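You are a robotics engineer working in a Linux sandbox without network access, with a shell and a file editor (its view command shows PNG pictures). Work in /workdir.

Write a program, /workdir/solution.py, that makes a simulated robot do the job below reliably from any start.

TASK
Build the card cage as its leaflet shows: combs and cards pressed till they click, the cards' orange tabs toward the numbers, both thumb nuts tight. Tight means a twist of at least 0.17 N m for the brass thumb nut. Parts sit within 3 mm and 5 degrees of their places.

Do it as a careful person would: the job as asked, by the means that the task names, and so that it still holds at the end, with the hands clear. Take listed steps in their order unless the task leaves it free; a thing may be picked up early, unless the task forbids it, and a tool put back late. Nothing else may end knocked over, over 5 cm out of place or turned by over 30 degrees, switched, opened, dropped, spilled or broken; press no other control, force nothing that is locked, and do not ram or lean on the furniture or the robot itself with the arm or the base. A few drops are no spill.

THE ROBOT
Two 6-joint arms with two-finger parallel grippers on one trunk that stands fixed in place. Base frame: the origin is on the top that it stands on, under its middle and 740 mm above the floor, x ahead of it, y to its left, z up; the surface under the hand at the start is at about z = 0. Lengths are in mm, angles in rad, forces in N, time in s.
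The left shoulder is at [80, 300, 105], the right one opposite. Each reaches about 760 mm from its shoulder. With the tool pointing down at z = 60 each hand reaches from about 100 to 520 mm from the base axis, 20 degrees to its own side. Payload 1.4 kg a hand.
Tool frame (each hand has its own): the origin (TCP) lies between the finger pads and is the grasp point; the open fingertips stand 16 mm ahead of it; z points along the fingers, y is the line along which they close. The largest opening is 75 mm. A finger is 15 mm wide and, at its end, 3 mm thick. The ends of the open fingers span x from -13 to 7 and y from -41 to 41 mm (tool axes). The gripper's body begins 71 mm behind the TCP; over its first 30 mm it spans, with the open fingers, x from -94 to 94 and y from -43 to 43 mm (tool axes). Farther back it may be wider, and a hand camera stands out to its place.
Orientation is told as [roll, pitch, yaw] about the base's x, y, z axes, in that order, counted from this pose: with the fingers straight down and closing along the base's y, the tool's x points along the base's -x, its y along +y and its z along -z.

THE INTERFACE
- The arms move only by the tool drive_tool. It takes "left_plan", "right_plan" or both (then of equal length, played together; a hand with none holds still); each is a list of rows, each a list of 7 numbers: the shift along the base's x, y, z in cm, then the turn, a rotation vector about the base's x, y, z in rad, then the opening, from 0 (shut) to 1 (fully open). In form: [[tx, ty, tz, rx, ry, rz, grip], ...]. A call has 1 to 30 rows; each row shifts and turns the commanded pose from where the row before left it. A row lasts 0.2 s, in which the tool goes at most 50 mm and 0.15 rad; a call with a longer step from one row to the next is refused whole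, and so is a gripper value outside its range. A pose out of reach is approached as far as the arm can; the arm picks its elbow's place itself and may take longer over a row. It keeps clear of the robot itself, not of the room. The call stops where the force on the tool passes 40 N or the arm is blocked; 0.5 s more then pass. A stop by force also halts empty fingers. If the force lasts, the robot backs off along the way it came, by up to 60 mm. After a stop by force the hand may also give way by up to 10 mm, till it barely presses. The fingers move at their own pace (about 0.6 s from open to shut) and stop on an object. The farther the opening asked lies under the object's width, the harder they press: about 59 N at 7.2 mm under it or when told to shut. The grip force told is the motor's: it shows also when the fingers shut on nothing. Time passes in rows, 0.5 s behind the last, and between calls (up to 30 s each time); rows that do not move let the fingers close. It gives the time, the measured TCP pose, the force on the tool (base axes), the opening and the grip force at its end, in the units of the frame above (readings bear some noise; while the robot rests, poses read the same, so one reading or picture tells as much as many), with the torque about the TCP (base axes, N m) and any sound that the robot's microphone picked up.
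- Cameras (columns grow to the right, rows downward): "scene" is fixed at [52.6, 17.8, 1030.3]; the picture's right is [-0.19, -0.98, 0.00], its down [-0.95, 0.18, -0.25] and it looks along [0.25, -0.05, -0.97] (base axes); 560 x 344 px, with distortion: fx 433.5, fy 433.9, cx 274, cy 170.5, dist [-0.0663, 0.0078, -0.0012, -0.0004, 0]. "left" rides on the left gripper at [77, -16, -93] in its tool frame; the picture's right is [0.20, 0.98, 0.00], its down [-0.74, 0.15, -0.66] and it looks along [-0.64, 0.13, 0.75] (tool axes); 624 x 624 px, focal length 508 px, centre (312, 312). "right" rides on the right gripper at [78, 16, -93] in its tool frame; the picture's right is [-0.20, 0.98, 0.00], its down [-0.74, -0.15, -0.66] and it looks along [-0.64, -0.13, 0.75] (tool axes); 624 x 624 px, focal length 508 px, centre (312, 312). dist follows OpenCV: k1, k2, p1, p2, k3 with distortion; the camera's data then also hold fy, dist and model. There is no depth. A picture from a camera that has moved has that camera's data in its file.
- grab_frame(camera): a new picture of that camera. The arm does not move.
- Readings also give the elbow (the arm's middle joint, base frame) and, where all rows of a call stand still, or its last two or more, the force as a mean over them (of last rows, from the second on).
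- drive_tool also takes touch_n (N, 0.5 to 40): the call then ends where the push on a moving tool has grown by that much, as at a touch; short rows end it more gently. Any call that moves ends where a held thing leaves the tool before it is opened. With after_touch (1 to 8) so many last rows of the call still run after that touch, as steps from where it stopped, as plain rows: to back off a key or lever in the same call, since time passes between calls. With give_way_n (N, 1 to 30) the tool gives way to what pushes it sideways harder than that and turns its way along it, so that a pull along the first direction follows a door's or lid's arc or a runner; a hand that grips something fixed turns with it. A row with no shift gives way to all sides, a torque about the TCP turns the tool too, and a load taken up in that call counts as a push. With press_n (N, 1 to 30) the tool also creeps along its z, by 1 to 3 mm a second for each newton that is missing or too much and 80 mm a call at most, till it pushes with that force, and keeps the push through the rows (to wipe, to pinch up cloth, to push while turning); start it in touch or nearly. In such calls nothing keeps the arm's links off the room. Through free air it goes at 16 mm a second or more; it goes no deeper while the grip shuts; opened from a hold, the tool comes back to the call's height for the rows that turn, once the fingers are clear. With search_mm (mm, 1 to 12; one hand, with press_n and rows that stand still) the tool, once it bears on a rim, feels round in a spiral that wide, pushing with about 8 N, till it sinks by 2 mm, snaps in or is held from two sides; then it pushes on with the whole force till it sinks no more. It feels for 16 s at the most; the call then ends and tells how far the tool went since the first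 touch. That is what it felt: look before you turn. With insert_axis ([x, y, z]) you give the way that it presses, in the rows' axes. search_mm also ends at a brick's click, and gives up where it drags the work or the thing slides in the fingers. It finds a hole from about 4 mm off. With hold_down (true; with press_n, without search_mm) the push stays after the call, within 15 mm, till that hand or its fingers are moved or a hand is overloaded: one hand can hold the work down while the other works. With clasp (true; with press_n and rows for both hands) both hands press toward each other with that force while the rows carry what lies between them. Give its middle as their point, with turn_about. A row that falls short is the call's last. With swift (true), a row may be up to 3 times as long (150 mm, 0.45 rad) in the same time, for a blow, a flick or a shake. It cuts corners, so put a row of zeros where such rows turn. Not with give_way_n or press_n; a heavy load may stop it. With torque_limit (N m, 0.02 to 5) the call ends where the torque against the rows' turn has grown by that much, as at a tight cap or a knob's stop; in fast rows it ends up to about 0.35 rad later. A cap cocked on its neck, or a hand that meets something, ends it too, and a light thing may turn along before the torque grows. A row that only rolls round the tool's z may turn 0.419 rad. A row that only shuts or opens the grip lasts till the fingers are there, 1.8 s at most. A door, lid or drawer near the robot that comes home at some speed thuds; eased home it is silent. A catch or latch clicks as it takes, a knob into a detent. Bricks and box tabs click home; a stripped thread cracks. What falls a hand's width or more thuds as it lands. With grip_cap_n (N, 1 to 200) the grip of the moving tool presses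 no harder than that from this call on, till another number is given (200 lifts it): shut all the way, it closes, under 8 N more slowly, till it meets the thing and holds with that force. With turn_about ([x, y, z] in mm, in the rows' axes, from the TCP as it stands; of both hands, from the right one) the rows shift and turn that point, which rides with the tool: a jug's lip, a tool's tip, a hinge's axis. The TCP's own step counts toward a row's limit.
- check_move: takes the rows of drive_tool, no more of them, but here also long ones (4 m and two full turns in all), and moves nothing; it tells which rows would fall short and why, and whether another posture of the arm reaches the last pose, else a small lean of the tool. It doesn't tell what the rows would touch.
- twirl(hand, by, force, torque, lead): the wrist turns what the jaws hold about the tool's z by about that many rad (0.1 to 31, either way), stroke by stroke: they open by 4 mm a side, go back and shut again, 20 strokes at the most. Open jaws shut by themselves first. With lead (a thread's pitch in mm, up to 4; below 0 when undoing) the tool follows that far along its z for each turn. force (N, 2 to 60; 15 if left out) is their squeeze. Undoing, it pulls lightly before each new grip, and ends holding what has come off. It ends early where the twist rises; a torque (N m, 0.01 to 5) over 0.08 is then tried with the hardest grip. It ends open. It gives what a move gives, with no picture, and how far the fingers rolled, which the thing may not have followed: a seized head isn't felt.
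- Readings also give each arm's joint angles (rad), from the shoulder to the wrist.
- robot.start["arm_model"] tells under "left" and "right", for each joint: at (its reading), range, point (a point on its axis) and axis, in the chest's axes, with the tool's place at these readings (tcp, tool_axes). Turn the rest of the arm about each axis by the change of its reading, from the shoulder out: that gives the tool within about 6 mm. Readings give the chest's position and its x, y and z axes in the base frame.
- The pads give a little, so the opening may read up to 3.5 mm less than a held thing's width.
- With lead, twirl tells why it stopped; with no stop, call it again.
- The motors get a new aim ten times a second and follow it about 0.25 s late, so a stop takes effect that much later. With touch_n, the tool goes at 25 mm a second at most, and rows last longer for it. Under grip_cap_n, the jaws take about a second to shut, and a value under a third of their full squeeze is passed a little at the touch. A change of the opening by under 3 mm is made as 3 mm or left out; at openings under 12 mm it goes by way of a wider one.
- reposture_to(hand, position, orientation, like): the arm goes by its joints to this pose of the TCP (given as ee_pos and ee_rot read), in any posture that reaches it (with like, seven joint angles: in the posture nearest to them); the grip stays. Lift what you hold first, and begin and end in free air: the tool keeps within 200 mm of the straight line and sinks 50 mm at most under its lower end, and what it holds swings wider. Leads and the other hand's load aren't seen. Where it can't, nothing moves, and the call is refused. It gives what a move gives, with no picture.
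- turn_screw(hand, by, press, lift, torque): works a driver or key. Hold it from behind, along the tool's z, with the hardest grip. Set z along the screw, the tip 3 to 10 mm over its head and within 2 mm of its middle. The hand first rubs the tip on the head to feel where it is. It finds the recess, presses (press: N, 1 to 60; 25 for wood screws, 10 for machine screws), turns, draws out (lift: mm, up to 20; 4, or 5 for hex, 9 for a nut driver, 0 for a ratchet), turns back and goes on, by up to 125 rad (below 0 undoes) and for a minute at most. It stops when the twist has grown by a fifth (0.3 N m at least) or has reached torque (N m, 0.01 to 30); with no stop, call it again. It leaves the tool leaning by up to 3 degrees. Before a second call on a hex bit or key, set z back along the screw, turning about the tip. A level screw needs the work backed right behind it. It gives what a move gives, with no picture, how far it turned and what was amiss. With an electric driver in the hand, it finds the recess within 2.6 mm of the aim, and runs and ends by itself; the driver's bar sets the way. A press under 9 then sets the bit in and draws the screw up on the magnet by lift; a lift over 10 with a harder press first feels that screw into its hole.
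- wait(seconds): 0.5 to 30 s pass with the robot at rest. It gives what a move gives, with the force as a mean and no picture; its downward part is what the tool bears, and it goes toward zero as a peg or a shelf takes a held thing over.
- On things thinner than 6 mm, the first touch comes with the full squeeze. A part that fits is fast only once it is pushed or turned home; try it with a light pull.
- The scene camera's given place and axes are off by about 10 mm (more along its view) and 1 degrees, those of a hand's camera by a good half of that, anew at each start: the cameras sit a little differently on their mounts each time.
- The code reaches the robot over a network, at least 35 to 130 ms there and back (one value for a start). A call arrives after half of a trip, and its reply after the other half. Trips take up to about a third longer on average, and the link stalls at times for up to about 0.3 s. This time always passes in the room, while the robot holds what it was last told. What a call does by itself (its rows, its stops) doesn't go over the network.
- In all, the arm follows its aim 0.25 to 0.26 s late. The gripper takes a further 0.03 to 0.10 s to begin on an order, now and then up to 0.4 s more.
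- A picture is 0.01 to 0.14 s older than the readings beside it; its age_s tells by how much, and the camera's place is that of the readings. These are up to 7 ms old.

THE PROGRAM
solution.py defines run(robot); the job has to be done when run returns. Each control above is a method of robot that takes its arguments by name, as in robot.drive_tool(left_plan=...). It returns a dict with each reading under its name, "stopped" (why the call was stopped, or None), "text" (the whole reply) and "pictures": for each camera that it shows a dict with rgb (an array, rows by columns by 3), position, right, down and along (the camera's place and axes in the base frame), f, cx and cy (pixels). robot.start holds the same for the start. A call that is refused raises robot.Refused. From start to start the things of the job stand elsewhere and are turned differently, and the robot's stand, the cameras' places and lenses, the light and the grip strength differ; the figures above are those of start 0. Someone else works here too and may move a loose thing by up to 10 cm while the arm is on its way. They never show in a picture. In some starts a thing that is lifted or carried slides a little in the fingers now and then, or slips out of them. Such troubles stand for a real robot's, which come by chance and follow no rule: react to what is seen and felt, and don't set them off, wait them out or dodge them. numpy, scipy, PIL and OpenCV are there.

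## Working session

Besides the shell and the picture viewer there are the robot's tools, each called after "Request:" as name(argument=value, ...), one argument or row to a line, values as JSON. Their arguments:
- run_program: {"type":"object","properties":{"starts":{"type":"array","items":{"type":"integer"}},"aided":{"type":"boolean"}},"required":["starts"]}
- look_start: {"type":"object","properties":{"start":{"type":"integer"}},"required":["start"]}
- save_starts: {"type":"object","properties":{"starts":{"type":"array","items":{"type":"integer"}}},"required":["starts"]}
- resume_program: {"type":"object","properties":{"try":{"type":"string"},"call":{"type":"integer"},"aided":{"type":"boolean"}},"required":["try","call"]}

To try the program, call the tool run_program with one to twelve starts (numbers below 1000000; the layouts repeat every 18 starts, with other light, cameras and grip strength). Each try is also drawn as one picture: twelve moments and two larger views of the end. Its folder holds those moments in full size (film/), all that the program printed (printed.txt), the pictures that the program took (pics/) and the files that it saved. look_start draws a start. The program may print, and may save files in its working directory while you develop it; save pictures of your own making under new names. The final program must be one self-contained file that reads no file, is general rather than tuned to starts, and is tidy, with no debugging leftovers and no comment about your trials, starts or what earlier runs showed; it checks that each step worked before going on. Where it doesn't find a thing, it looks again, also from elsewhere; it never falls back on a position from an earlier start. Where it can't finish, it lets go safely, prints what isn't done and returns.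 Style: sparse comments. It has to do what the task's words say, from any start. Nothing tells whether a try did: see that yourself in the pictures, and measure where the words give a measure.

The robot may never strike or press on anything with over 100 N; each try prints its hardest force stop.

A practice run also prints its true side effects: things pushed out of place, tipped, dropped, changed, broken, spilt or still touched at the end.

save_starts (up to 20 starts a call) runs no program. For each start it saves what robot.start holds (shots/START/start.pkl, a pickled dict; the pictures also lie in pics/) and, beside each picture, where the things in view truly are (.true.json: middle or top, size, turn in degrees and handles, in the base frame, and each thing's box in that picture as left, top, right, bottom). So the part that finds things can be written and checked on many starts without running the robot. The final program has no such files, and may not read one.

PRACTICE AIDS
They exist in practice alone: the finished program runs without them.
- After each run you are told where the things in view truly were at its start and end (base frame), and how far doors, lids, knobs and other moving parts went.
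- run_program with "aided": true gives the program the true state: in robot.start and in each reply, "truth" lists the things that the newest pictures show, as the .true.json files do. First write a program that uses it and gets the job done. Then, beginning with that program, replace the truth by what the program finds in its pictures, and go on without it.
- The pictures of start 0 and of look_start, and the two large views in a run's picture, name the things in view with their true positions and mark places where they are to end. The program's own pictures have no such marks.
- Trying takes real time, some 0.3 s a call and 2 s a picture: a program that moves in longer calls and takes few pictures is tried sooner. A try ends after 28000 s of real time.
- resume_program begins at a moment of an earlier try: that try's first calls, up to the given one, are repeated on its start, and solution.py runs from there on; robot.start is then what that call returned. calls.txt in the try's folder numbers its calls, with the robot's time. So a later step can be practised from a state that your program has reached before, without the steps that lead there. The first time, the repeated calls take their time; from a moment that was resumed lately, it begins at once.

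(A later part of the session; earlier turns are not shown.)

```bash
cd /workdir && cat lib/f_find.py lib/g_arm.py
```

```text
# ---------------------------------------------------------------- finding things

GRID = 2.5
CAMERA_DOUBT = spread(2.2, .008)


def refine(shape, M, cov, views, others):
    """Fits a shape in the views that show it best, each with its own camera error; gives share found and pose."""
    def worth(view):
        U = view.project(at(M, shape.P[outline(view, shape, M, others)[0]]))
        return len(U) * np.linalg.det(np.cov(U.T) + np.eye(2)) ** .3 if len(U) > 8 else 0

    near = [view for view in views if view.within(view.project(at(M, shape.corners[::3]))).any()]
    fits = []
    for view in sorted(near, key=worth, reverse=True)[:6]:
        if fits and worth(view) == 0:
            break
        S = cov + CAMERA_DOUBT
        fits.append(fit := search(shape, M, S, view, others))
        if fit.share > .5:
            gain = cov @ np.linalg.inv(S)
            M, cov = nudge(M, gain @ gap(fit.M, M)), cov - gain @ (S - fit.cov) @ gain.T
    shares = sorted(fit.found / (fit.count + 3) for fit in fits) or [0]
    return np.average(shares, weights=np.linspace(1, 2, len(shares))), M


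class Plan:
    """A patch of the table seen from above: maps of how well some views agree on a colour at a height."""

    def __init__(self, views, low, high, scenery):
        self.views, self.low, self.known = views, np.array(low, float), {}
        self.size = tuple(((np.array(high) - low) / GRID).astype(int)[::-1])
        self.ground = np.stack(np.meshgrid(*map(np.arange, self.size))[::-1], -1) * GRID + self.low
        for view in views:
            self.known[view] = (np.full(156 * 156, np.inf), np.full(156 * 156, NOTHING))
            self.cover(view.covers, [view])
        self.cover(scenery)

    def cover(self, things, views=None):
        """Notes known things, which hide what lies behind them and explain their own colour."""
        self.layers = {}
        for view in views or self.views:
            pixels = (np.stack(np.meshgrid(np.arange(156), np.arange(156)), -1).reshape(-1, 2) + .5) * view.size / 156 - .5
            (far, colour), (nearest, colours) = cast(things, view.eye, view.rays(pixels)), self.known[view]
            colours[far < nearest] = colour[far < nearest]
            np.minimum(nearest, far, out=nearest)

    def layer(self, code, z):
        if (code, z) not in self.layers:
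            X, total, weight = np.dstack([self.ground, np.full(self.size[::-1], z)]).astype(np.float32), 0, .5
            for view in self.views:
                far, colour = (a.reshape(156, 156) for a in self.known[view])
                explained = np.isin(colour, (code, HIDDEN, CODE['paper']))
                far = cv2.erode(np.where(explained, 0, np.minimum(far, 900)).astype(np.float32), np.ones((3, 3)))
                U = ((view.project(X) + .5) / view.size).astype(np.float32)
                like, far = (cv2.remap(a, U * len(a) - .5, None, cv2.INTER_LINEAR)
                             for a in (likeness(code, view.tones).astype(np.float32), far))
                distance = norm(X - view.eye)
                trust = (distance < far + 9) * ramp(distance, 750, 250)
                total, weight = total + trust * like, weight + trust
            self.layers[code, z] = (total / weight).astype(np.float32)
        return self.layers[code, z]

    def candidates(self, shape, rest, turns, most, taken=()):
        """The best poses, with their scores, for a shape that rests in a given way and is turned by one of `turns`."""
        corners = at(rest, shape.corners)
        low, high = corners.min(0), corners.max(0)
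        reach = np.arange(-(n := int(norm(corners[:, :2]).max() / GRID) + 5), n + 1) * GRID
        slices = []
        for share in (.6,) if high[2] - low[2] < 25 else (.3, .6, .93):
            z = round(low[2] + share * (high[2] - low[2]))
            X = at(inv(rest), box(reach, reach, [z]))
            masks = {}
            for E, code, _, _ in shape.parts:
                masks[code] = masks.get(code, False) | ((X @ E[:, :3].T + E[:, 3]).max(1) < 1.4).reshape(len(reach), -1)
            for code, mask in masks.items():
                if code > 0 and code != CODE['grey'] and mask.any():
                    inner, outer = (cv2.dilate(np.float32(mask), np.ones((k, k))) for k in (3, 9))
                    slices.append((self.layer(code, z), np.float32(mask / mask.sum() - .6 * (outer - inner) / (outer - inner).sum())))
        scores = []
        for turn in turns:
            A = cv2.getRotationMatrix2D((n, n), np.degrees(turn), 1)
            scores.append(sum(cv2.filter2D(layer, -1, cv2.warpAffine(kernel, A, kernel.shape), borderType=cv2.BORDER_CONSTANT)
                              for layer, kernel in slices) / len(slices))
        best, turn, found = np.max(scores, 0), np.argmax(scores, 0), []
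        for point in taken:
            best[norm((self.ground - point[:2]) / (55, 26)) < 1] = 0
        for _ in range(most):
            spot = np.unravel_index(best.argmax(), best.shape)
            found.append((best[spot], T(Rz(turns[turn[spot]]), [*self.ground[spot], 0]) @ rest))
            best[norm(self.ground - self.ground[spot]) < 10 + n * GRID * .4] = 0
        return found


# ---------------------------------------------------------------- arms

def box_distances(balls, boxes):
    """For each ball (x, y, z, radius), how far it stays from the nearest of some boxes (pose, half sizes)."""
    axes = np.stack([inv(M)[:3] for M, _ in boxes], 1).reshape(-1, 4).astype(np.float32)
    half = np.array([h for _, h in boxes], np.float32).T[..., None]
    points = np.c_[balls[:, :3], np.ones(len(balls))].astype(np.float32)
    out = np.abs(axes @ points.T).reshape(3, len(boxes), -1) - half
    return (np.sqrt((np.maximum(out, 0) ** 2).sum(0)) + np.minimum(out.max(0), 0)).min(0) - balls[:, 3]


def ball_distance(A, B):
    return (norm(A[:, None, :3] - B[:, :3]) - A[:, None, 3] - B[:, 3]).min()


def carried(M, balls):
    return np.c_[at(M, balls[:, :3]), balls[:, 3]]


def between(A, B, n):
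    """n poses along the straight way from A to B, ending with B."""
    return [nudge(A, gap(B, A) * (k + 1) / n) for k in range(n)]


PLAY = np.r_[np.full(3, 1.), np.full(3, .003)]
STIFFNESS = np.array([110., 150, 110, 13, 9, 9])


class Arm:
    """One arm. Its true pose is its read pose, corrected by what the cameras have shown.

    Its share of the cell's state holds the offsets of its joints, its base and its camera, and its passing play.
    """

    def __init__(self, cell, side, index):
        self.cell, self.side = cell, side
        self.errors, self.slack = slice(index, index + 21), slice(index + 15, index + 21)
        self.held, self.G, self.grasp, self.grip, self.q = None, None, None, 1., None
        self.read(cell.robot.start)
        self.told_mount = inv(self.reading) @ camera_pose(cell.robot.start['pictures'][side])
        self.mount = self.told_mount
        self.white = np.full(3, 120.)

    def read(self, reply):
        roll, pitch, yaw = reply[self.side + '_ee_rot']
        self.width = reply[self.side + '_grip_width']
        self.force, self.torque = (np.array(reply[self.side + key]) for key in ('_contact_force', '_wrist_torque'))
        self.note(T(Rz(yaw) @ Ry(pitch) @ Rx(roll) @ DOWN, reply[self.side + '_ee_pos']))

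    def note(self, reading):
        q = ik(self.side, reading)
        way = 0 if self.q is None else norm(q - self.q)
        if way > .004:
            self.cell.forget(self.slack, np.diag(PLAY ** 2), .85 * np.exp(-way / .5))
        self.reading, self.q = reading, q
        if self.held:
            self.held.M = self.tool @ inv(self.G)

    def pose(self, q, state=None):
        x = (self.cell.state if state is None else state)[self.errors]
        return nudge(moved(fk(self.side, q + x[:6]), x[6:9]), x[15:])

    def camera(self, q, state=None):
        x = (self.cell.state if state is None else state)[self.errors]
        return self.pose(q, state) @ nudge(self.mount, x[9:15])

    def solve(self, M):
        x = self.cell.state[self.errors]
        return ik(self.side, moved(nudge(M, -x[15:]), -x[6:9])) - x[:6]

    @property
    def tool(self):
        return self.pose(self.q)

    @property
    def other(self):
        return next(arm for arm in self.cell.arms if arm is not self)

    def covers(self):
        """The solids of this arm, as far as they hide things from its own camera."""
        x = self.cell.state[self.errors]
        shoulder, elbow, root, _, swivel = chain(self.side, self.q + x[:6])[0] + x[6:9]
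        return hand_covers(self.tool, self.width) + [link_cover(shoulder, elbow), link_cover(root, swivel)]

    def balls(self, q, width):
        """Balls that enclose the upper arm, the rest of the links, and the hand."""
        x = self.cell.state[self.errors]
        (shoulder, elbow, root, wrist, swivel), tool = chain(self.side, q + x[:6])
        upper = np.c_[np.linspace(shoulder, elbow, 6) + x[6:9], np.full(6, 46)]
        fore = np.c_[np.vstack([np.linspace(root, wrist, 5), swivel]) + x[6:9], np.full(6, 46)]
        return upper, fore, carried(moved(tool, x[6:9] + x[15:18]), hand_balls(width))

    def clearance(self, qs, width=None, load=None, ignore=(), other=None, floor=0):
        """How far each posture stays from the room and the robot; `load` is a held shape with its grasp."""
        width = self.width if width is None else width
        boxes = self.cell.boxes([self.held, *ignore])
        theirs = np.vstack(self.other.balls(*(other or (self.other.q, self.other.width))))
        result = []
        for q in qs:
            upper, fore, hand = self.balls(q, width)
            if load:
                hand = np.vstack([hand, carried(self.pose(q) @ inv(load[1]), load[0].balls)])
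            mine = np.vstack([upper[2:], fore, hand])
            near = theirs[norm(theirs[:, :3] - hand[0, :3]) < 330]
            result.append(min(box_distances(mine, boxes).min(), (mine[:, 2] - mine[:, 3]).min() - floor,
                              ball_distance(hand, upper), ball_distance(mine[:10], theirs),
                              ball_distance(hand, near) if len(near) else np.inf))
        return np.array(result)

    @property
    def load(self):
        return self.held and (self.held.shape, self.G)

    # ---- moving

    def call(self, control, **arguments):
        reply = getattr(self.cell.robot, control)(**arguments)
        for arm in self.cell.arms:
            arm.read(reply)
        self.cell.clicks += 'snap' in str(reply.get('heard'))
        return reply

    def play(self, qs, rest=0, free=False, **options):
        """Goes through postures, one a row, as steps from where the arm is read; `free` if nothing is to stop it."""
        poses = [self.reading] + [fk(self.side, q) for q in qs]
        rows = [[*(d[:3] / 10), *d[3:], self.grip] for d in map(gap, poses[1:], poses)] + [[0] * 6 + [self.grip]] * rest
        for k in range(0, len(rows), 30):
            reply = self.call('drive_tool', **{self.side + '_plan': np.array(rows[k:k + 30], float).tolist()}, **options)
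            if reply['stopped'] and free:
                raise Trouble('stopped on the way: %s' % reply['stopped'])
            if reply['stopped']:
                break
        return reply

    def glide(self, M, step=8., **options):
        """Goes along a straight line."""
        d = gap(M, self.tool)
        qs = [self.solve(N) for N in between(self.tool, M, int(max(norm(d[:3]) / step, norm(d[3:]) / .08)) + 1)]
        if min(map(leeway, qs)) < -.03:
            raise Trouble('out of reach')
        return self.play([np.clip(q, LOW + .005, HIGH - .005) for q in qs], **options)

    def push(self, force, point):
        """A step toward pressing straight down on a point with a force, free of side loads."""
        J = np.array([gap(fk(self.side, self.q + 1e-5 * e), self.reading) for e in np.eye(6)])
        missing = np.r_[force * UP - self.force, np.cross(point - self.tool[:3, 3], UP) * force / 1000 - self.torque]
        step = -.5 * (J * [100, 100, 100, 1e5, 1e5, 1e5]) @ missing / STIFFNESS
        return self.play([self.q + step * k / 3 for k in (1, 2, 3)], rest=3)

    def settle(self, M, within=.7, points=((0, 0, 0),), tries=4):
        """Corrects the pose till some points that ride with the tool are close enough to their places."""
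        for _ in range(tries):
            if norm((at(M, points) - at(self.tool, points)) * [1, 1, .5]).max() < within:
                break
            self.glide(M)

    def open(self, width):
        self.grip = float(np.clip(width / 75, 0, 1))
        return self.play([], rest=1)

    def sweep(self, a, b, step):
        """Postures from a to b, about `step` mm apart."""
        n = int(np.abs(b - a) @ [480, 450, 350, 260, 200, 170] * .7 / step) + 1
        return list(np.linspace(a, b, n + 1)[1:])

    def route(self, goal):
        """Corner postures of a way to a goal that keeps well off everything between its ends."""
        ends = np.array([self.q, goal])
        margins = self.clearance(ends, load=self.load, floor=15) - 1.5
        tips = np.array([self.pose(q)[:3, 3] for q in ends])

        def free(a, b, want):
            qs = self.sweep(a, b, 12)
            if min(map(leeway, qs)) < min(0, leeway(ends[0])):
                return False
            for some in (qs[2::5], qs):
                away = norm(np.array([self.pose(q)[:3, 3] for q in some]).reshape(-1, 1, 3) - tips)
                need = np.minimum(want, (margins + want / 120 * away).min(1))
                if (self.clearance(some, load=self.load, floor=15) < need).any():
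                    return False
            return True

        def raised(q, by):
            return np.clip(q + by * np.array([0, -1, .3, .5, 0, 0]), LOW + .05, HIGH - .05)

        for want in (30, 14):
            for by in (0, .15, .3, .55):
                way = [ends[0], raised(ends[0], by), raised(goal, by), goal] if by else list(ends)
                if all(free(a, b, want) for a, b in zip(way, way[1:])):
                    return way
            trees = [[[q]] for q in ends]
            for k in range(500):
                tree, rest = trees[k % 2], trees[1 - k % 2]
                aim = ends[RNG.integers(2)] + RNG.normal(0, .55, 6) + [0, -.25, 0, 0, 0, 0]
                aim = np.clip(aim, LOW + .08, HIGH - .08)
                branch = min(tree, key=lambda way: norm(way[-1] - aim))
                aim = branch[-1] + unit(aim - branch[-1]) * min(norm(aim - branch[-1]), RNG.uniform(.1, .9))
                if free(branch[-1], aim, want):
                    tree.append(branch + [aim])
                    nearest = min(rest, key=lambda way: norm(way[-1] - aim))
                    if free(aim, nearest[-1], want):
                        way = (tree[-1] + nearest[::-1])[::1 - k % 2 * 2]
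                        for i in range(len(way) - 2, 0, -1):
                            if free(way[i - 1], way[i + 1], want):
                                del way[i]
                        return way
        raise NoWay('no free way')

    def move(self, goal):
        """Goes to a posture through free air."""
        for _ in range(3):
            way = self.route(goal)
            fine = np.array([way[0]] + [q for a, b in zip(way, way[1:]) for q in self.sweep(a, b, 4)])
            poses = [fk(self.side, q) for q in fine]
            steps = [max(norm(d[:3]) / 38, norm(d[3:]) / .125) for d in map(gap, poses[1:], poses)]
            length = np.r_[0, np.cumsum(steps)]
            rows = np.arange(int(length[-1] + 2.5), 0, -1)
            pace = np.minimum(1, np.minimum(rows - 1, rows[::-1]) / 2.5 + .3)
            marks = np.cumsum(pace) / pace.sum() * length[-1]
            self.play(np.array([np.interp(marks, length, joint) for joint in fine.T]).T, free=True)
            if norm(self.q - goal) < .15:
                return
        raise Trouble('the arm does not get there')

    def park(self):
        if norm(self.q - PARK[self.side]) > .1:
            self.move(PARK[self.side])

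    # ---- looking

    def look(self):
        picture = self.cell.robot.grab_frame(camera=self.side)['pictures'][self.side]
        self.note(camera_pose(picture) @ inv(self.told_mount))
        view = View(picture, self.camera(self.q), self.white, self.covers() + self.other.covers() + [(CAMERA, self.other.tool)])
        view.arm, view.q = self, self.q
        return view

    def find_mount(self, pictures):
        """Where the camera sits on the hand, from the outline of the open fingers."""
        shape, views = finger_outline(75), [View(picture, self.told_mount, self.white) for picture in pictures]
        starts = [moved(slid(T(), shape, views[0], s), depth * self.told_mount[:3, 2])
                  for s in shifts(shape, T(), views[0], [], 56, 2) for depth in (0, -8, 8)]
        fits = [Fit(shape, T(), spread(6, .008), views[:1], reach=(20, 14, 9, 5), start=M) for M in starts]
        fit = Fit(shape, T(), spread(6, .008), views, reach=(5, 3), start=max(fits, key=lambda fit: fit.found).M)
        if fit.share > .55:
            self.mount = inv(fit.M) @ self.told_mount
        else:
            self.cell.forget(slice(self.errors.start + 9, self.slack.start), spread(5, .008))
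```

```bash
cd /workdir && cat lib/h_cell.py lib/i_kinds.py
```

```text
# ---------------------------------------------------------------- the work cell

FRAME, PART = slice(0, 6), slice(6, 12)
PARK = {side: np.array([.1 * sign, -.4, .35, 1.2, 0, 0]) for side, sign in SIGN.items()}


def block(x, y, z):
    V = box(x, y, z)
    return T(p=V.mean(0)), np.ptp(V, axis=0) / 2


class Cell:
    """The robot and what it knows of the room.

    A Kalman filter joins the errors of the cage's pose, of the pose of the part in work, and of both arms.
    """

    def __init__(self, robot):
        self.robot, self.things, self.cage, self.part, self.clicks = robot, [Thing('trunk', TRUNK, T())], None, None, 0
        arm = np.r_[np.full(6, .03), 8, 8, 3, np.full(3, .6), np.full(3, .003), PLAY]
        self.state, self.cov = np.zeros(54), np.diag(np.r_[np.ones(12), arm, arm] ** 2)
        self.arms = [Arm(self, side, 12 + 21 * k) for k, side in enumerate(SIGN)]
        self.unseen = [block((130, 900), (-900, 900), (0, 85)), block((370, 900), (-900, 900), (0, 275)),
                       block((600, 900), (-900, 900), (0, 1500)), block((-900, 900), (-900, -420), (0, 1500))]

    def boxes(self, ignore=()):
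        return self.unseen + [(thing.M @ M, half) for thing in self.things if thing not in ignore
                              for M, half in thing.shape.bulk]

    def scenery(self, *ignore):
        return [(thing.shape, thing.M) for thing in self.things if thing not in ignore]

    def add(self, thing):
        self.things.append(thing)
        return thing

    def forget(self, which, cov, keep=0.):
        self.state[which] *= keep
        self.cov[which] *= keep
        self.cov[:, which] *= keep
        self.cov[which, which] += (1 - keep ** 2) * cov

    def fix_frame(self):
        """From now on everything is told relative to where the cage is taken to be."""
        self.cov -= self.cov[:, FRAME] @ np.linalg.solve(self.cov[FRAME, FRAME] + spread(.01, 1e-5), self.cov[FRAME])

    def focus(self, part, cov):
        """Makes a part the one in work; its spread is along the tool's axes if it is held."""
        self.part = part
        self.forget(PART, cov)

    def holder(self, thing):
        return next((arm for arm in self.arms if arm.held is thing), None)

    def where(self, thing, state):
        arm = self.holder(thing)
        if arm:
            return arm.pose(arm.q, state) @ nudge(T(), state[PART]) @ inv(arm.G)
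        return nudge(thing.M, state[FRAME if thing is self.cage else PART])

    def sight(self, view, thing, share=.5, least=12):
        """Fits the cage or the part in work in an arm's newest view, and refines the state."""
        def seen(state):
            return gap(view.C @ inv(view.arm.camera(view.q, state)) @ self.where(thing, state), thing.M)

        view.C = view.arm.camera(view.q)
        H = np.array([seen(self.state + 1e-4 * e) / 1e-4 for e in np.eye(len(self.state))]).T
        S = H @ self.cov @ H.T + spread(.2, .001)
        fit = search(thing.shape, thing.M, S, view, self.scenery(thing))
        d = gap(fit.M, thing.M)
        if fit.share < share or fit.found < least or d @ np.linalg.solve(S, d) > 45:
            return None
        gain = self.cov @ H.T @ np.linalg.inv(S)
        self.state, self.cov = self.state + gain @ d, self.cov - gain @ (S - fit.cov) @ gain.T
        for each in filter(None, (self.cage, self.part)):
            each.M = self.where(each, self.state)
            arm = self.holder(each)
            if arm:
                arm.G = inv(each.M) @ arm.tool
        self.state[:12] = 0
        view.C, view.covers[:5] = view.arm.camera(view.q), view.arm.covers()
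        return fit

    def observe(self, arm):
        """A new view, in which the cage corrects the arm."""
        view = arm.look()
        view.anchor = self.cage.M if self.cage and self.sight(view, self.cage, least=30) else None
        return view

    def shown(self, C, points, scenery):
        """Which points a camera at C would see."""
        local = at(inv(C), points)
        far, _ = cast(scenery, C[:3, 3], unit(points - C[:3, 3]))
        return (np.abs(local[:, :2]).max(1) < .58 * local[:, 2]) & (far > norm(local) - 3)

    def viewpoints(self, arm, points, distance, prefer, ignore=(), margin=25):
        """The best free postures from which an arm's camera sees some points."""
        target, options, best = points.mean(0), [], []
        for turn, steep, roll, far in itertools.product(
                np.arange(16) * PI / 8, (.55, .8, 1.05, 1.3), np.arange(-3, 4) * .45, (1, 1.3, 1.7, 2.2)):
            R = Rz(turn) @ Ry(steep) @ [[0, 0, 1], [1, 0, 0], [0, 1, 0]] @ Rz(roll)
            C = T(R @ Rx(-.26), target - R[:, 2] * distance * far)
            q = ik(arm.side, C @ inv(arm.mount))
            if leeway(q) > .03:
                options.append((prefer(C, q) + far - 1 + .5 * abs(steep - 1) + .12 * norm(q - arm.q), C))
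        scenery = self.scenery(arm.held, *ignore) + arm.other.covers() + [(CAMERA, arm.other.tool)]
        for cost, C in sorted(options, key=first):
            if len(best) == 3 and cost > best[-1][0]:
                break
            q = arm.solve(C @ inv(arm.mount))
            if leeway(q) > .05 and arm.clearance([q], load=arm.load)[0] > margin:
                shown = self.shown(C, points, scenery + hand_covers(arm.pose(q), arm.width))
                best = sorted(best + [(cost + 4 * (1 - shown.mean()), q)] * int(shown.any()), key=first)[:3]
        return [q for _, q in best]

    def aim(self, arm, points, distance, prefer, **options):
        """Moves an arm's camera to where it sees some points; tells whether it could."""
        for q in self.viewpoints(arm, points, distance, prefer, **options):
            with contextlib.suppress(NoWay):
                arm.move(q)
                return True
        return False

    def glance(self, arm, points, distance, earlier=(), **options):
        """A view of some points, from another side than the earlier views if that can be had; or None."""
        middle = points.mean(0)

        def alike(C, q):
            return sum(max(0, 1 - norm(unit(middle - view.eye) - unit(middle - C[:3, 3])) / .5)
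                       * (1 + max(0, 1 - norm(view.q - q))) for view in earlier)

        arm.other.park()
        return self.observe(arm) if self.aim(arm, points, distance, alike, **options) else None

    def scan(self, low, high, times, views):
        """Adds views till each free spot of a patch of the table has been seen so many times."""
        points = box(*(np.arange(a + 20, b, 40) for a, b in zip(low, high)), [5])
        solid = [(thing.M @ M, half) for thing in self.things for M, half in thing.shape.bulk]
        points = points[box_distances(np.c_[points, np.zeros(len(points))], solid) > 5]
        points = points[np.isinf([cast(self.scenery(), p, UP[None])[0][0] for p in points])]
        near = norm(points[:, None] - points) < 150

        def covered(view):
            return self.shown(view.C, points, self.scenery() + view.covers) & (norm(points - view.eye) < 480)

        need = times - sum(map(covered, views), np.zeros(len(points)))
        for arm in sorted(self.arms, key=lambda arm: -norm(arm.q - PARK[arm.side])):
            while (wanted := (need > 0) & (points[:, 1] * SIGN[arm.side] > -20)).any():
                group = near[np.argmax((near @ (need * wanted)) * wanted)] & wanted
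                earlier = [view for view in views if self.shown(view.C, points[group], []).mean() > .5]
                need[group] -= .5
                if view := self.glance(arm, points[group], 280, earlier):
                    views.append(view)
                    need -= covered(view) * np.where(group, .5, 1)
        return views


# ---------------------------------------------------------------- kinds of parts

X, Y = np.eye(3)[:2]
Grasp = collections.namedtuple('Grasp', 'cost G width')


def grasps(width, points, closings, approach, pitches, cost=0., depth=16):
    """Tool poses in a part's frame: each point lies `depth` ahead of the TCP, with the tool pitched about it."""
    found = []
    for (k, point), closing, pitch in itertools.product(enumerate(points), closings, pitches):
        R = np.array([np.cross(closing, approach), closing, approach]).T @ Ry(pitch)
        G = T(R, point - depth * R[:, 2] - 6.5 * abs(np.sin(pitch)) * approach * (depth > 15))
        found.append(Grasp(cost + .1 * k + 2 * (pitch - pitches[0]) ** 2, G, width))
    return found


def turns(n, span=2 * PI):
    return np.arange(n) * span / n


def likes(n, height=None):
    """The moves that take a part into itself: n turns, and turning it over if its height is given."""
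    upright = [T(Rz(a)) for a in turns(n)]
    return upright + [M @ T(Rx(PI), [0, 0, height]) for M in upright if height]


@dataclasses.dataclass
class Kind:
    """What the parts of one kind share. Heights count from the seat."""
    rests: list  # ways to rest at the start: pose and turns
    fallen: list  # further ways to rest after a fall
    doubt: np.ndarray  # spread of a pose that the plan has given
    stand: Shape = None
    likes: list = None
    grasps: list = None
    stages: tuple = ()  # heights at which it is lined up, and how closely
    caught: float = 3.  # below this height it has found its seat
    points: tuple = ((0, 0, 0),)  # what has to meet the cage
    clicks: bool = False


PITCHES = (-.2, -.35, -.05, -.5, .12, -.65, .3, -.8)
FEW = (-.2, -.5, .12, -.75)
FLAT = spread([4, 4, 1.], [.015, .015, .05])
COMBS = Kind(
    [(T(), turns(60, PI)), (T(Ry(PI / 2), [-17.6, 0, 6]), turns(120))], [], FLAT, None, likes(2),
    grasps(12, box([0], (0, 14, -14, 42, -42), [18]), [X], -UP, PITCHES)
    + grasps(35.2, box([-4.4], (14, -14, 42, -42, 70, -70), [17.6]), [UP, -UP], -X, FEW)
    + grasps(12, box([0], (42, -42, 14, -14, 70, -70), [16]), [X], UP, FEW, .3),
    ((15, 1.2),), 4, ((0, PIN_Y, 0), (0, -PIN_Y, 0)), True)
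CARD_KIND = Kind(
    [(T(p=[0, 0, 5]), turns(48))], [(T(Rx(s * PI / 2), [0, s * 31, 2]), turns(48)) for s in (1, -1)], FLAT,
    HOLDER, likes(1),
    grasps(1.6, box((-2, -14, 12), [0], [45]), [Y, -Y], -UP, PITCHES)
    + grasps(1.6, box([31], [0], (30, 42)), [Y, -Y], -X, FEW, .5),
    ((27, 1.5), (10, 1.)), 7.5, ((-40, 0, 7), (40, 0, 7)), True)
PILLARS = Kind(
    [(T(p=[0, 0, 4]), [0])], [(T(Ry(PI / 2), [-34, 0, 7.45]), turns(24, PI))], FLAT, PEG, likes(24, 68.3),
    grasps(15, box([0], [0], (42, 52, 30)), [Y], -UP, (-.5, -.7, -.9, -1.1), depth=8)
    + grasps(15, box([-5.7], [0], (34, 50, 18)), [Y], -X, (-.2, -.5, .2, .5), .5),
    ((90, 1.), (62, 2.5), (30, 2.5)))
BARS = Kind(
    [(T(p=[0, 0, 6]), turns(60, PI))], [], spread([4, 4, 4.], [.1, .1, .04]), None, likes(2),
    grasps(20, box([0], (14, -14, 42, -42), [1.6]), [X], -UP, PITCHES)
    + grasps(20, box([0], (42, -42, 70, -70), [6.6]), [X], UP, FEW, .3),
    ((22, 1.2),), 3, ((0, STUD_Y, 0), (0, -STUD_Y, 0)))
NUTS = Kind(
    [(T(), [0])], [], FLAT, None, likes(24, 13), grasps(24.8, box([0], [0], [2.5]), [Y], -UP, PITCHES),
    ((13.5, 1.),), 7.5)
TRAYS = Kind([(T(), turns(9, PI / 2))], [], FLAT)
RESTS = Kind([(T(), turns(12, PI))], [], FLAT)

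# The leaflet's steps: name, shape, kind and seat.
STEPS = ([('comb', COMB, COMBS, T(p=[x, 0, 0])) for x in (PIN_X, -PIN_X)]
         + [(name + ' card', CARD[name], CARD_KIND, T(p=[0, (3 - k) * PITCH, 5.9])) for k, name in enumerate(CARDS)]
         + [('pillar', PILLAR, PILLARS, T(p=[0, y, 0])) for y in (STUD_Y, -STUD_Y)]
         + [('bar', BAR, BARS, T(p=[0, 0, 68.3]))]
         + [('nut', NUT, NUTS, T(p=[0, y, 76.5])) for y in (STUD_Y, -STUD_Y)])
```

```bash
cd /workdir && cat lib/j_survey.py lib/k_plan.py dev/log.py dev/x4.py mk
```

```text
# ---------------------------------------------------------------- getting to know the room

PLAINNESS = ('bar', 'red card', 'green card', 'yellow card', 'blue card', 'pillar', 'nut', 'black card', 'comb',
             'white card')


def learn_camera(arm):
    """Finds the camera's white and its place on the hand."""
    views = []
    for turn in (0, .45, .9):
        q = ik(arm.side, T(DOWN, [220, 300 * SIGN[arm.side], 140]))
        arm.move(np.r_[-turn * SIGN[arm.side], q[1:]])
        views.append(arm.look())
    arm.white = table_white(views)
    arm.find_mount([view.picture for view in views])
    arm.park()


def find_cage(cell):
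    for y, arm in itertools.product((-140, 60, -300, 260), cell.arms[::-1]):
        view = cell.glance(arm, box((300, 480), (y - 130, y + 130), [10]), 400)
        if view is None:
            continue
        plan = Plan([view], (200, y - 300), (600, y + 300), [])
        for score, M in plan.candidates(BOARD_TOP, T(p=[0, 0, BOARD]), np.arange(-6, 7) * .08, 2):
            cell.cage = Thing('cage', CAGE, M)
            cell.forget(FRAME, spread([25, 25, .3], [.001, .001, .1]))
            if score > .1 and cell.sight(view, cell.cage, .6, 100):
                cell.add(cell.cage)
                return arm
            cell.cage = None
    raise Trouble('the cage is not to be seen')


def calibrate(cell, arm):
    """Learns an arm's errors from views of the cage."""
    views = []
    for _ in range(9):
        view = cell.glance(arm, at(cell.cage.M, box((-50, 0, 50), np.arange(-2, 3) * 55, [13])), 240, views)
        views += [view] if view else []
        anchored = [view for view in views if view.anchor is not None]
        if len(anchored) == 5:
            break
    return anchored


def patch(cell, x=(-400, 240), y=(-365, 485)):
    """Corners of a patch of the table, given from the cage's middle."""
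    middle = cell.cage.M[:2, 3]
    return np.maximum(middle + (x[0], y[0]), (20, -900)), middle + (x[1], y[1])


def find_leaflet(cell, views):
    for times in (2, 4):
        cell.scan(*patch(cell, (60, 140), (-340, 340)), times, views)
        plan = Plan(views, *patch(cell, (50, 220), (-365, 400)), cell.scenery())
        score, M = plan.candidates(LEAFLET_FOOT, T(), np.arange(-20, 21) * .015, 1)[0]
        if score > .35:
            cell.add(Thing('leaflet', LEAFLET, M @ T(p=[85, 0, 0])))
            cell.unseen.pop()
            return


def variants(thing, M):
    """Poses that are easily mistaken for M."""
    if thing.kind is COMBS:
        over = [M @ T(Rx(PI), [0, 0, 35.2])] if M[2, 2] < .5 else []
        return [M @ T(p=[0, y, 0]) for y in (14, -14, 28, -28)] + over
    if thing.kind is BARS:
        level = T(Rz(np.arctan2(-M[0, 1], M[1, 1])), at(M, BAR.middle))
        return [level @ T(Ry(roll)) @ T(p=-BAR.middle) for roll in (0, .25, -.25, .5, -.5)]
    return [M @ T(Rz(PI))] if thing.kind is CARD_KIND else []


def find(cell, things, views, low, high, fallen=False):
    """Looks for things within a patch of the table, and gives those that it has not found."""
    plan, missing = Plan(views, low, high, cell.scenery()), []
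    for thing in things:
        kind = thing.kind
        stand = [kind.stand] if kind.stand and not fallen else []
        taken = [each.centre for each in cell.things if each.name == 'stand' and kind is RESTS]

        def tried(M):
            return refine(thing.shape, M, kind.doubt, views, cell.scenery() + [(shape, M) for shape in stand])

        options = [option for rest, angles in kind.rests + kind.fallen * fallen
                   for option in plan.candidates(thing.shape, rest, angles, 3, taken)]
        fits = [tried(M) for score, M in options if score > max(.15, .65 * max(map(first, options)))]
        for share, M in sorted(fits, key=first, reverse=True)[:1 + (kind is COMBS)]:
            fits += map(tried, variants(thing, M) if share > .25 else [])
        share, M = max(fits, key=first, default=(0, None))
        if share > (.6 if kind is RESTS else .47):
            thing.M = M
            new = [thing] + [Thing('stand', shape, M) for shape in stand]
            plan.cover([(each.shape, each.M) for each in map(cell.add, new)])
        else:
            missing.append(thing)
    return missing


def explore(cell):
    """Calibrates the arms and finds everything; gives the parts."""
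    for arm in cell.arms:
        arm.park()
    for arm in cell.arms:
        learn_camera(arm)
    arm = find_cage(cell)
    views = calibrate(cell, arm)
    cell.add(Thing('bench', BENCH, cell.cage.M))
    cell.unseen[1:] = [block((cell.cage.M[0, 3] + 62, 900), (-900, 900), (0, 275))]
    views += calibrate(cell, arm.other)
    cell.fix_frame()
    for view in views:
        D = cell.cage.M @ inv(view.anchor)
        view.C, view.covers = D @ view.C, [(shape, D @ M) for shape, M in view.covers]
    cell.things[-1].M = cell.cage.M
    find_leaflet(cell, views)
    parts = [Thing(name, shape, kind=kind) for name, shape, kind, _ in STEPS]
    missing = [Thing('tray', TRAY, kind=TRAYS)] + sorted(parts, key=lambda part: PLAINNESS.index(part.name))
    missing += [Thing('rest', REST, kind=RESTS) for _ in range(2)]
    for times in (3, 5, 8):
        missing = find(cell, missing, cell.scan(*patch(cell), times, views), *patch(cell))
        if not set(missing) & set(parts):
            break
    del cell.unseen[0]
    return parts


# ---------------------------------------------------------------- planning holds

# An arm with its tool's pose G in a part's frame; `spare` is how much wider than the part the fingers open.
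Hold = collections.namedtuple('Hold', 'cost arm G width spare')
APPROACH, LIFT, HAND_OVER = 45, 40, 3.


def back(tool, by):
    return moved(tool, -by * tool[:3, 2])


def ease(arm, poses, least=.03):
    """The cost and the postures of some tool poses; None if one is out of reach."""
    qs = []
    for M in poses:
        qs.append(arm.solve(M))
        if leeway(qs[-1]) < least:
            return None
    return .03 / (min(map(leeway, qs)) + .02) + .1 * qs[0][5] ** 2 + .3 * qs[0][4] ** 2, qs


def best_hold(arm, part, M, grasp, rise, spares):
    """The best way for an arm to hold a part at M by a grasp, under any of the part's likenesses; or None."""
    options, best, parked = [], None, (PARK[arm.other.side], 75)
    for like in part.kind.likes:
        tool = M @ like @ grasp.G
        if tool[2, 2] < -.3 and (way := ease(arm, [tool, moved(tool, rise * UP), back(tool, APPROACH)])):
            options.append((*way, like @ grasp.G))
    for cost, qs, G in sorted(options, key=first):
        qs += [(qs[0] + qs[2]) / 2]
        for spare in spares:
            if best and best.cost <= cost + tightness(spare / 2 + 1):
                break
            balls = carried(M @ G, hand_balls(grasp.width + spare))
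            if (balls[:, 2] - balls[:, 3]).min() > .2:
                room = arm.clearance(qs, grasp.width + spare, ignore=[part], other=parked, floor=-20).min()
                total = cost + tightness(min(room, spare / 2 + 1))
                if room > 1 and (not best or total < best.cost):
                    best = Hold(total, arm, G, grasp.width, spare)
    return best and best._replace(cost=best.cost + grasp.cost)


def tightness(room):
    return 4 / max(room, .1) ** 1.2


def rise(cell, part):
    """How far a part has to be lifted to be free."""
    within = (np.abs(at(inv(cell.cage.M), part.centre)[:2]) < (50, 135)).all()
    return max(LIFT, part.kind.stages[0][0] + 8) if within else LIFT


def ways_to_take(cell, part):
    holds = (best_hold(arm, part, part.M, grasp, rise(cell, part), (24, 14, 8))
             for arm in cell.arms for grasp in part.kind.grasps)
    return [(hold, grasp) for hold, grasp in zip(holds, part.kind.grasps * 2) if hold]


@functools.cache
def meeting_poses(side):
    places = RNG.uniform((170, -150, 150), (340, 150, 320), (8000, 3))
    return [M for M in map(T, Rotation.random(8000, RNG).as_matrix(), places) if leeway(ik(side, M)) > .12]


def meeting(part, giver, taker):
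    """A posture of the giver in which the other arm can take a part over, and that arm's hold; or None."""
    def hand(hold, G, away):
        return carried(back(G, away), hand_balls(hold.width + 20))

    def apart(G, stages):
        return min(ball_distance(hand(giver, giver.G, a), hand(taker, G, b)) for a, b in stages)

    options = [(apart(G, [(0, 0)]), G) for G in (like @ taker.G for like in part.kind.likes)]
    for room, G in sorted(options, key=first, reverse=True)[:2]:
        if room < 4 or apart(G, [(0, 20), (0, APPROACH), (20, 0), (APPROACH, 0)]) < 4:
            continue
        step = inv(giver.G) @ G
        ranked = [(min(leeway(ik(giver.arm.side, M)), leeway(ik(taker.arm.side, M @ step))), M)
                  for M in meeting_poses(giver.arm.side)]
        for _, M in sorted(ranked, key=first, reverse=True)[:15]:
            mine, theirs = (ease(hold.arm, [N, back(N, APPROACH)], .1) for hold, N in ((giver, M), (taker, M @ step)))
            if not mine or not theirs:
                continue
            a, b = mine[1][0], theirs[1][0]
            alone = giver.arm.clearance(mine[1], giver.width, (part.shape, giver.G), [part], (PARK[taker.arm.side], 75))
            rooms = [taker.arm.clearance(theirs[1], taker.width + 20, None, [part], (a, giver.width), 60).min(),
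                     giver.arm.clearance(mine[1], giver.width + 20, None, [part], (b, taker.width), 60).min()]
            if alone.min() > 20 and min(rooms) > 3:
                return a, taker._replace(G=G, spare=20)
    return None


def plan(cell, part, goal, rising):
    """The cheapest way of a part to a pose: its cost, the first hold, the first hand-over if there is one,
    and the last hold. None if there is no way."""
    def ending(arm, grasp):
        return best_hold(arm, part, goal, grasp, rising, (12, 7))

    holder, kind = cell.holder(part), part.kind
    if holder:
        starts = [(Hold(0, holder, holder.G, holder.hold.width, 12), Grasp(0, holder.G, holder.hold.width))]
    else:
        starts = sorted(ways_to_take(cell, part), key=lambda start: start[0].cost)
    ways = [(hold.cost / 2 + end.cost, [hold, end]) for hold, grasp in starts if (end := ending(hold.arm, grasp))]
    if starts and min(map(first, ways), default=np.inf) > HAND_OVER:
        starts = [hold for hold, _ in starts]
        ends = sorted(filter(None, (ending(arm, grasp) for arm in cell.arms for grasp in kind.grasps)), key=first)
        ways += [(a.cost / 2 + HAND_OVER + b.cost, [a, b, b]) for a in starts for b in ends if a.arm is not b.arm]
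        for arm in cell.arms:
            ways += [(a.cost / 2 + 2 * HAND_OVER + grasp.cost + b.cost, [a, Hold(0, arm.other, grasp.G, grasp.width, 20), b, b])
                     for a in [a for a in starts if a.arm is arm][:12] for grasp in kind.grasps
                     for b in [b for b in ends if b.arm is arm][:12]]
    known = {}

    def met(a, b):
        key = a.arm, id(a.G), id(b.G)
        if key not in known:
            known[key] = meeting(part, a, b)
        return known[key]

    for cost, holds in sorted(ways, key=first):
        if all(met(a, b) for a, b in zip(holds[:-2], holds[1:])):
            return cost, holds[0], met(*holds[:2]) if len(holds) > 2 else None, holds[-1]
    return None



import pickle, time, traceback
LOG = []
T0 = time.time()
_call, _look = Arm.call, Arm.look
_print, _out = print, open('dev.txt', 'w')
def say(*a, **k): _print(*a, **k, file=_out, flush=True)
def print(*a, **k): say('PRINT', *a, **k); _print(*a, **k)
def call(self, control, **kw):
    r = _call(self, control, **kw)
    c = self.cell
    c.truth = r.get('truth') or getattr(c, 'truth', None)
    c.n = getattr(c, 'n', 0) + 1
    c.t = r['time']
    extra = [l for l in r['text'].split('\n') if l and 'joints allow' not in l and not l.startswith(('left_', 'right_', 'time', 'chest', 'stops so far'))]
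    if extra or r['stopped']: say('   [%d] %s %s' % (c.n, self.side, control), [e[:150] for e in extra] or r['stopped'], self.force)
    return r
def look(self):
    got = {}
    robot = self.cell.robot
    class R:
        def __getattr__(s, k): return getattr(robot, k)
        def grab_frame(s, **kw):
            got['r'] = robot.grab_frame(**kw); return got['r']
    self.cell.robot = R()
    try: v = _look(self)
    finally: self.cell.robot = robot
    c = self.cell
    c.n = getattr(c, 'n', 0) + 1
    c.truth = got['r'].get('truth') or getattr(c, 'truth', None)
    pic = dict(v.picture); pic['rgb'] = None
    snap()
    c.pics = getattr(c, 'pics', 0) + 1
    LOG.append(dict(side=self.side, pic=pic, view=v, cell=c, n=c.n, q=self.q.copy(), width=self.width, truth=got['r'].get('truth'), held=self.held and self.held.name))
    v.index = len(LOG) - 1
    return v
def name_of(shape):
    for k, s in list(CARD.items()) + list(globals().items()):
        if s is shape and k not in ('shape', 's'): return k
    return 'CAGE'
def snap():
    if LOG and 'view' in LOG[-1]:
        e = LOG[-1]; v, c = e.pop('view'), e.pop('cell')
        e.update(C=v.C, white=np.array(v.white), covers=[(name_of(s), M) for s, M in v.covers], things=[(name_of(t.shape), t.M.copy(), t.done) for t in c.things])
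_play = Arm.play
def play(self, *a, **k):
    snap(); return _play(self, *a, **k)
Arm.call, Arm.look, Arm.play = call, look, play
def save_log():
    snap(); pickle.dump(LOG, open('log.pkl', 'wb')); say('real time %.0f cpu %.0f' % (time.time() - T0, time.process_time()))
np.set_printoptions(precision=2, suppress=True, linewidth=200)
def dd(A, B): return gap(A, B) * [1, 1, 1, 57.3, 57.3, 57.3]
def tru(cell, *words):
    for t in getattr(cell, 'truth', None) or []:
        if any(w in t['name'] for w in words): say('      truth', t['name'], t['centre'], t['yaw'], t['tilt'])
_sight = Cell.sight
def sight(self, view, thing, *a, **k):
    M = thing.M; fit = _sight(self, view, thing, *a, **k)
    if thing is not self.cage or not self.part:
        say('  pic %d [%d] %s %s' % (view.index, self.n, view.arm.side, thing.name), fit and '%d/%d %s' % (fit.found, fit.count, dd(fit.M, M).round(1)),
            'cage' if getattr(view, 'anchor', None) is not None else '')
    return fit
Cell.sight = sight
_refine = refine
def refine(shape, M, *a, **k):
    share, N = _refine(shape, M, *a, **k); say('    refine', name_of(shape), at(N, shape.middle).round(), 'tilt %.0f share %.2f' % (np.degrees(np.arccos(N[2, 2])), share)); return share, N
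def run(robot):
    c = Cell(robot)
    try:
        parts = explore(c)
        for t in c.things: say(t.name, t.centre.round(), dd(t.M, T())[3:].round())
        say('missing', [p.name for p in parts if p.M is None], 'time', c.t)
    except Exception: say(traceback.format_exc())
    finally: save_log()
#!/bin/bash
cd /workdir; cat lib/*.py "$@" > solution.py; python3 -m py_compile solution.py
```

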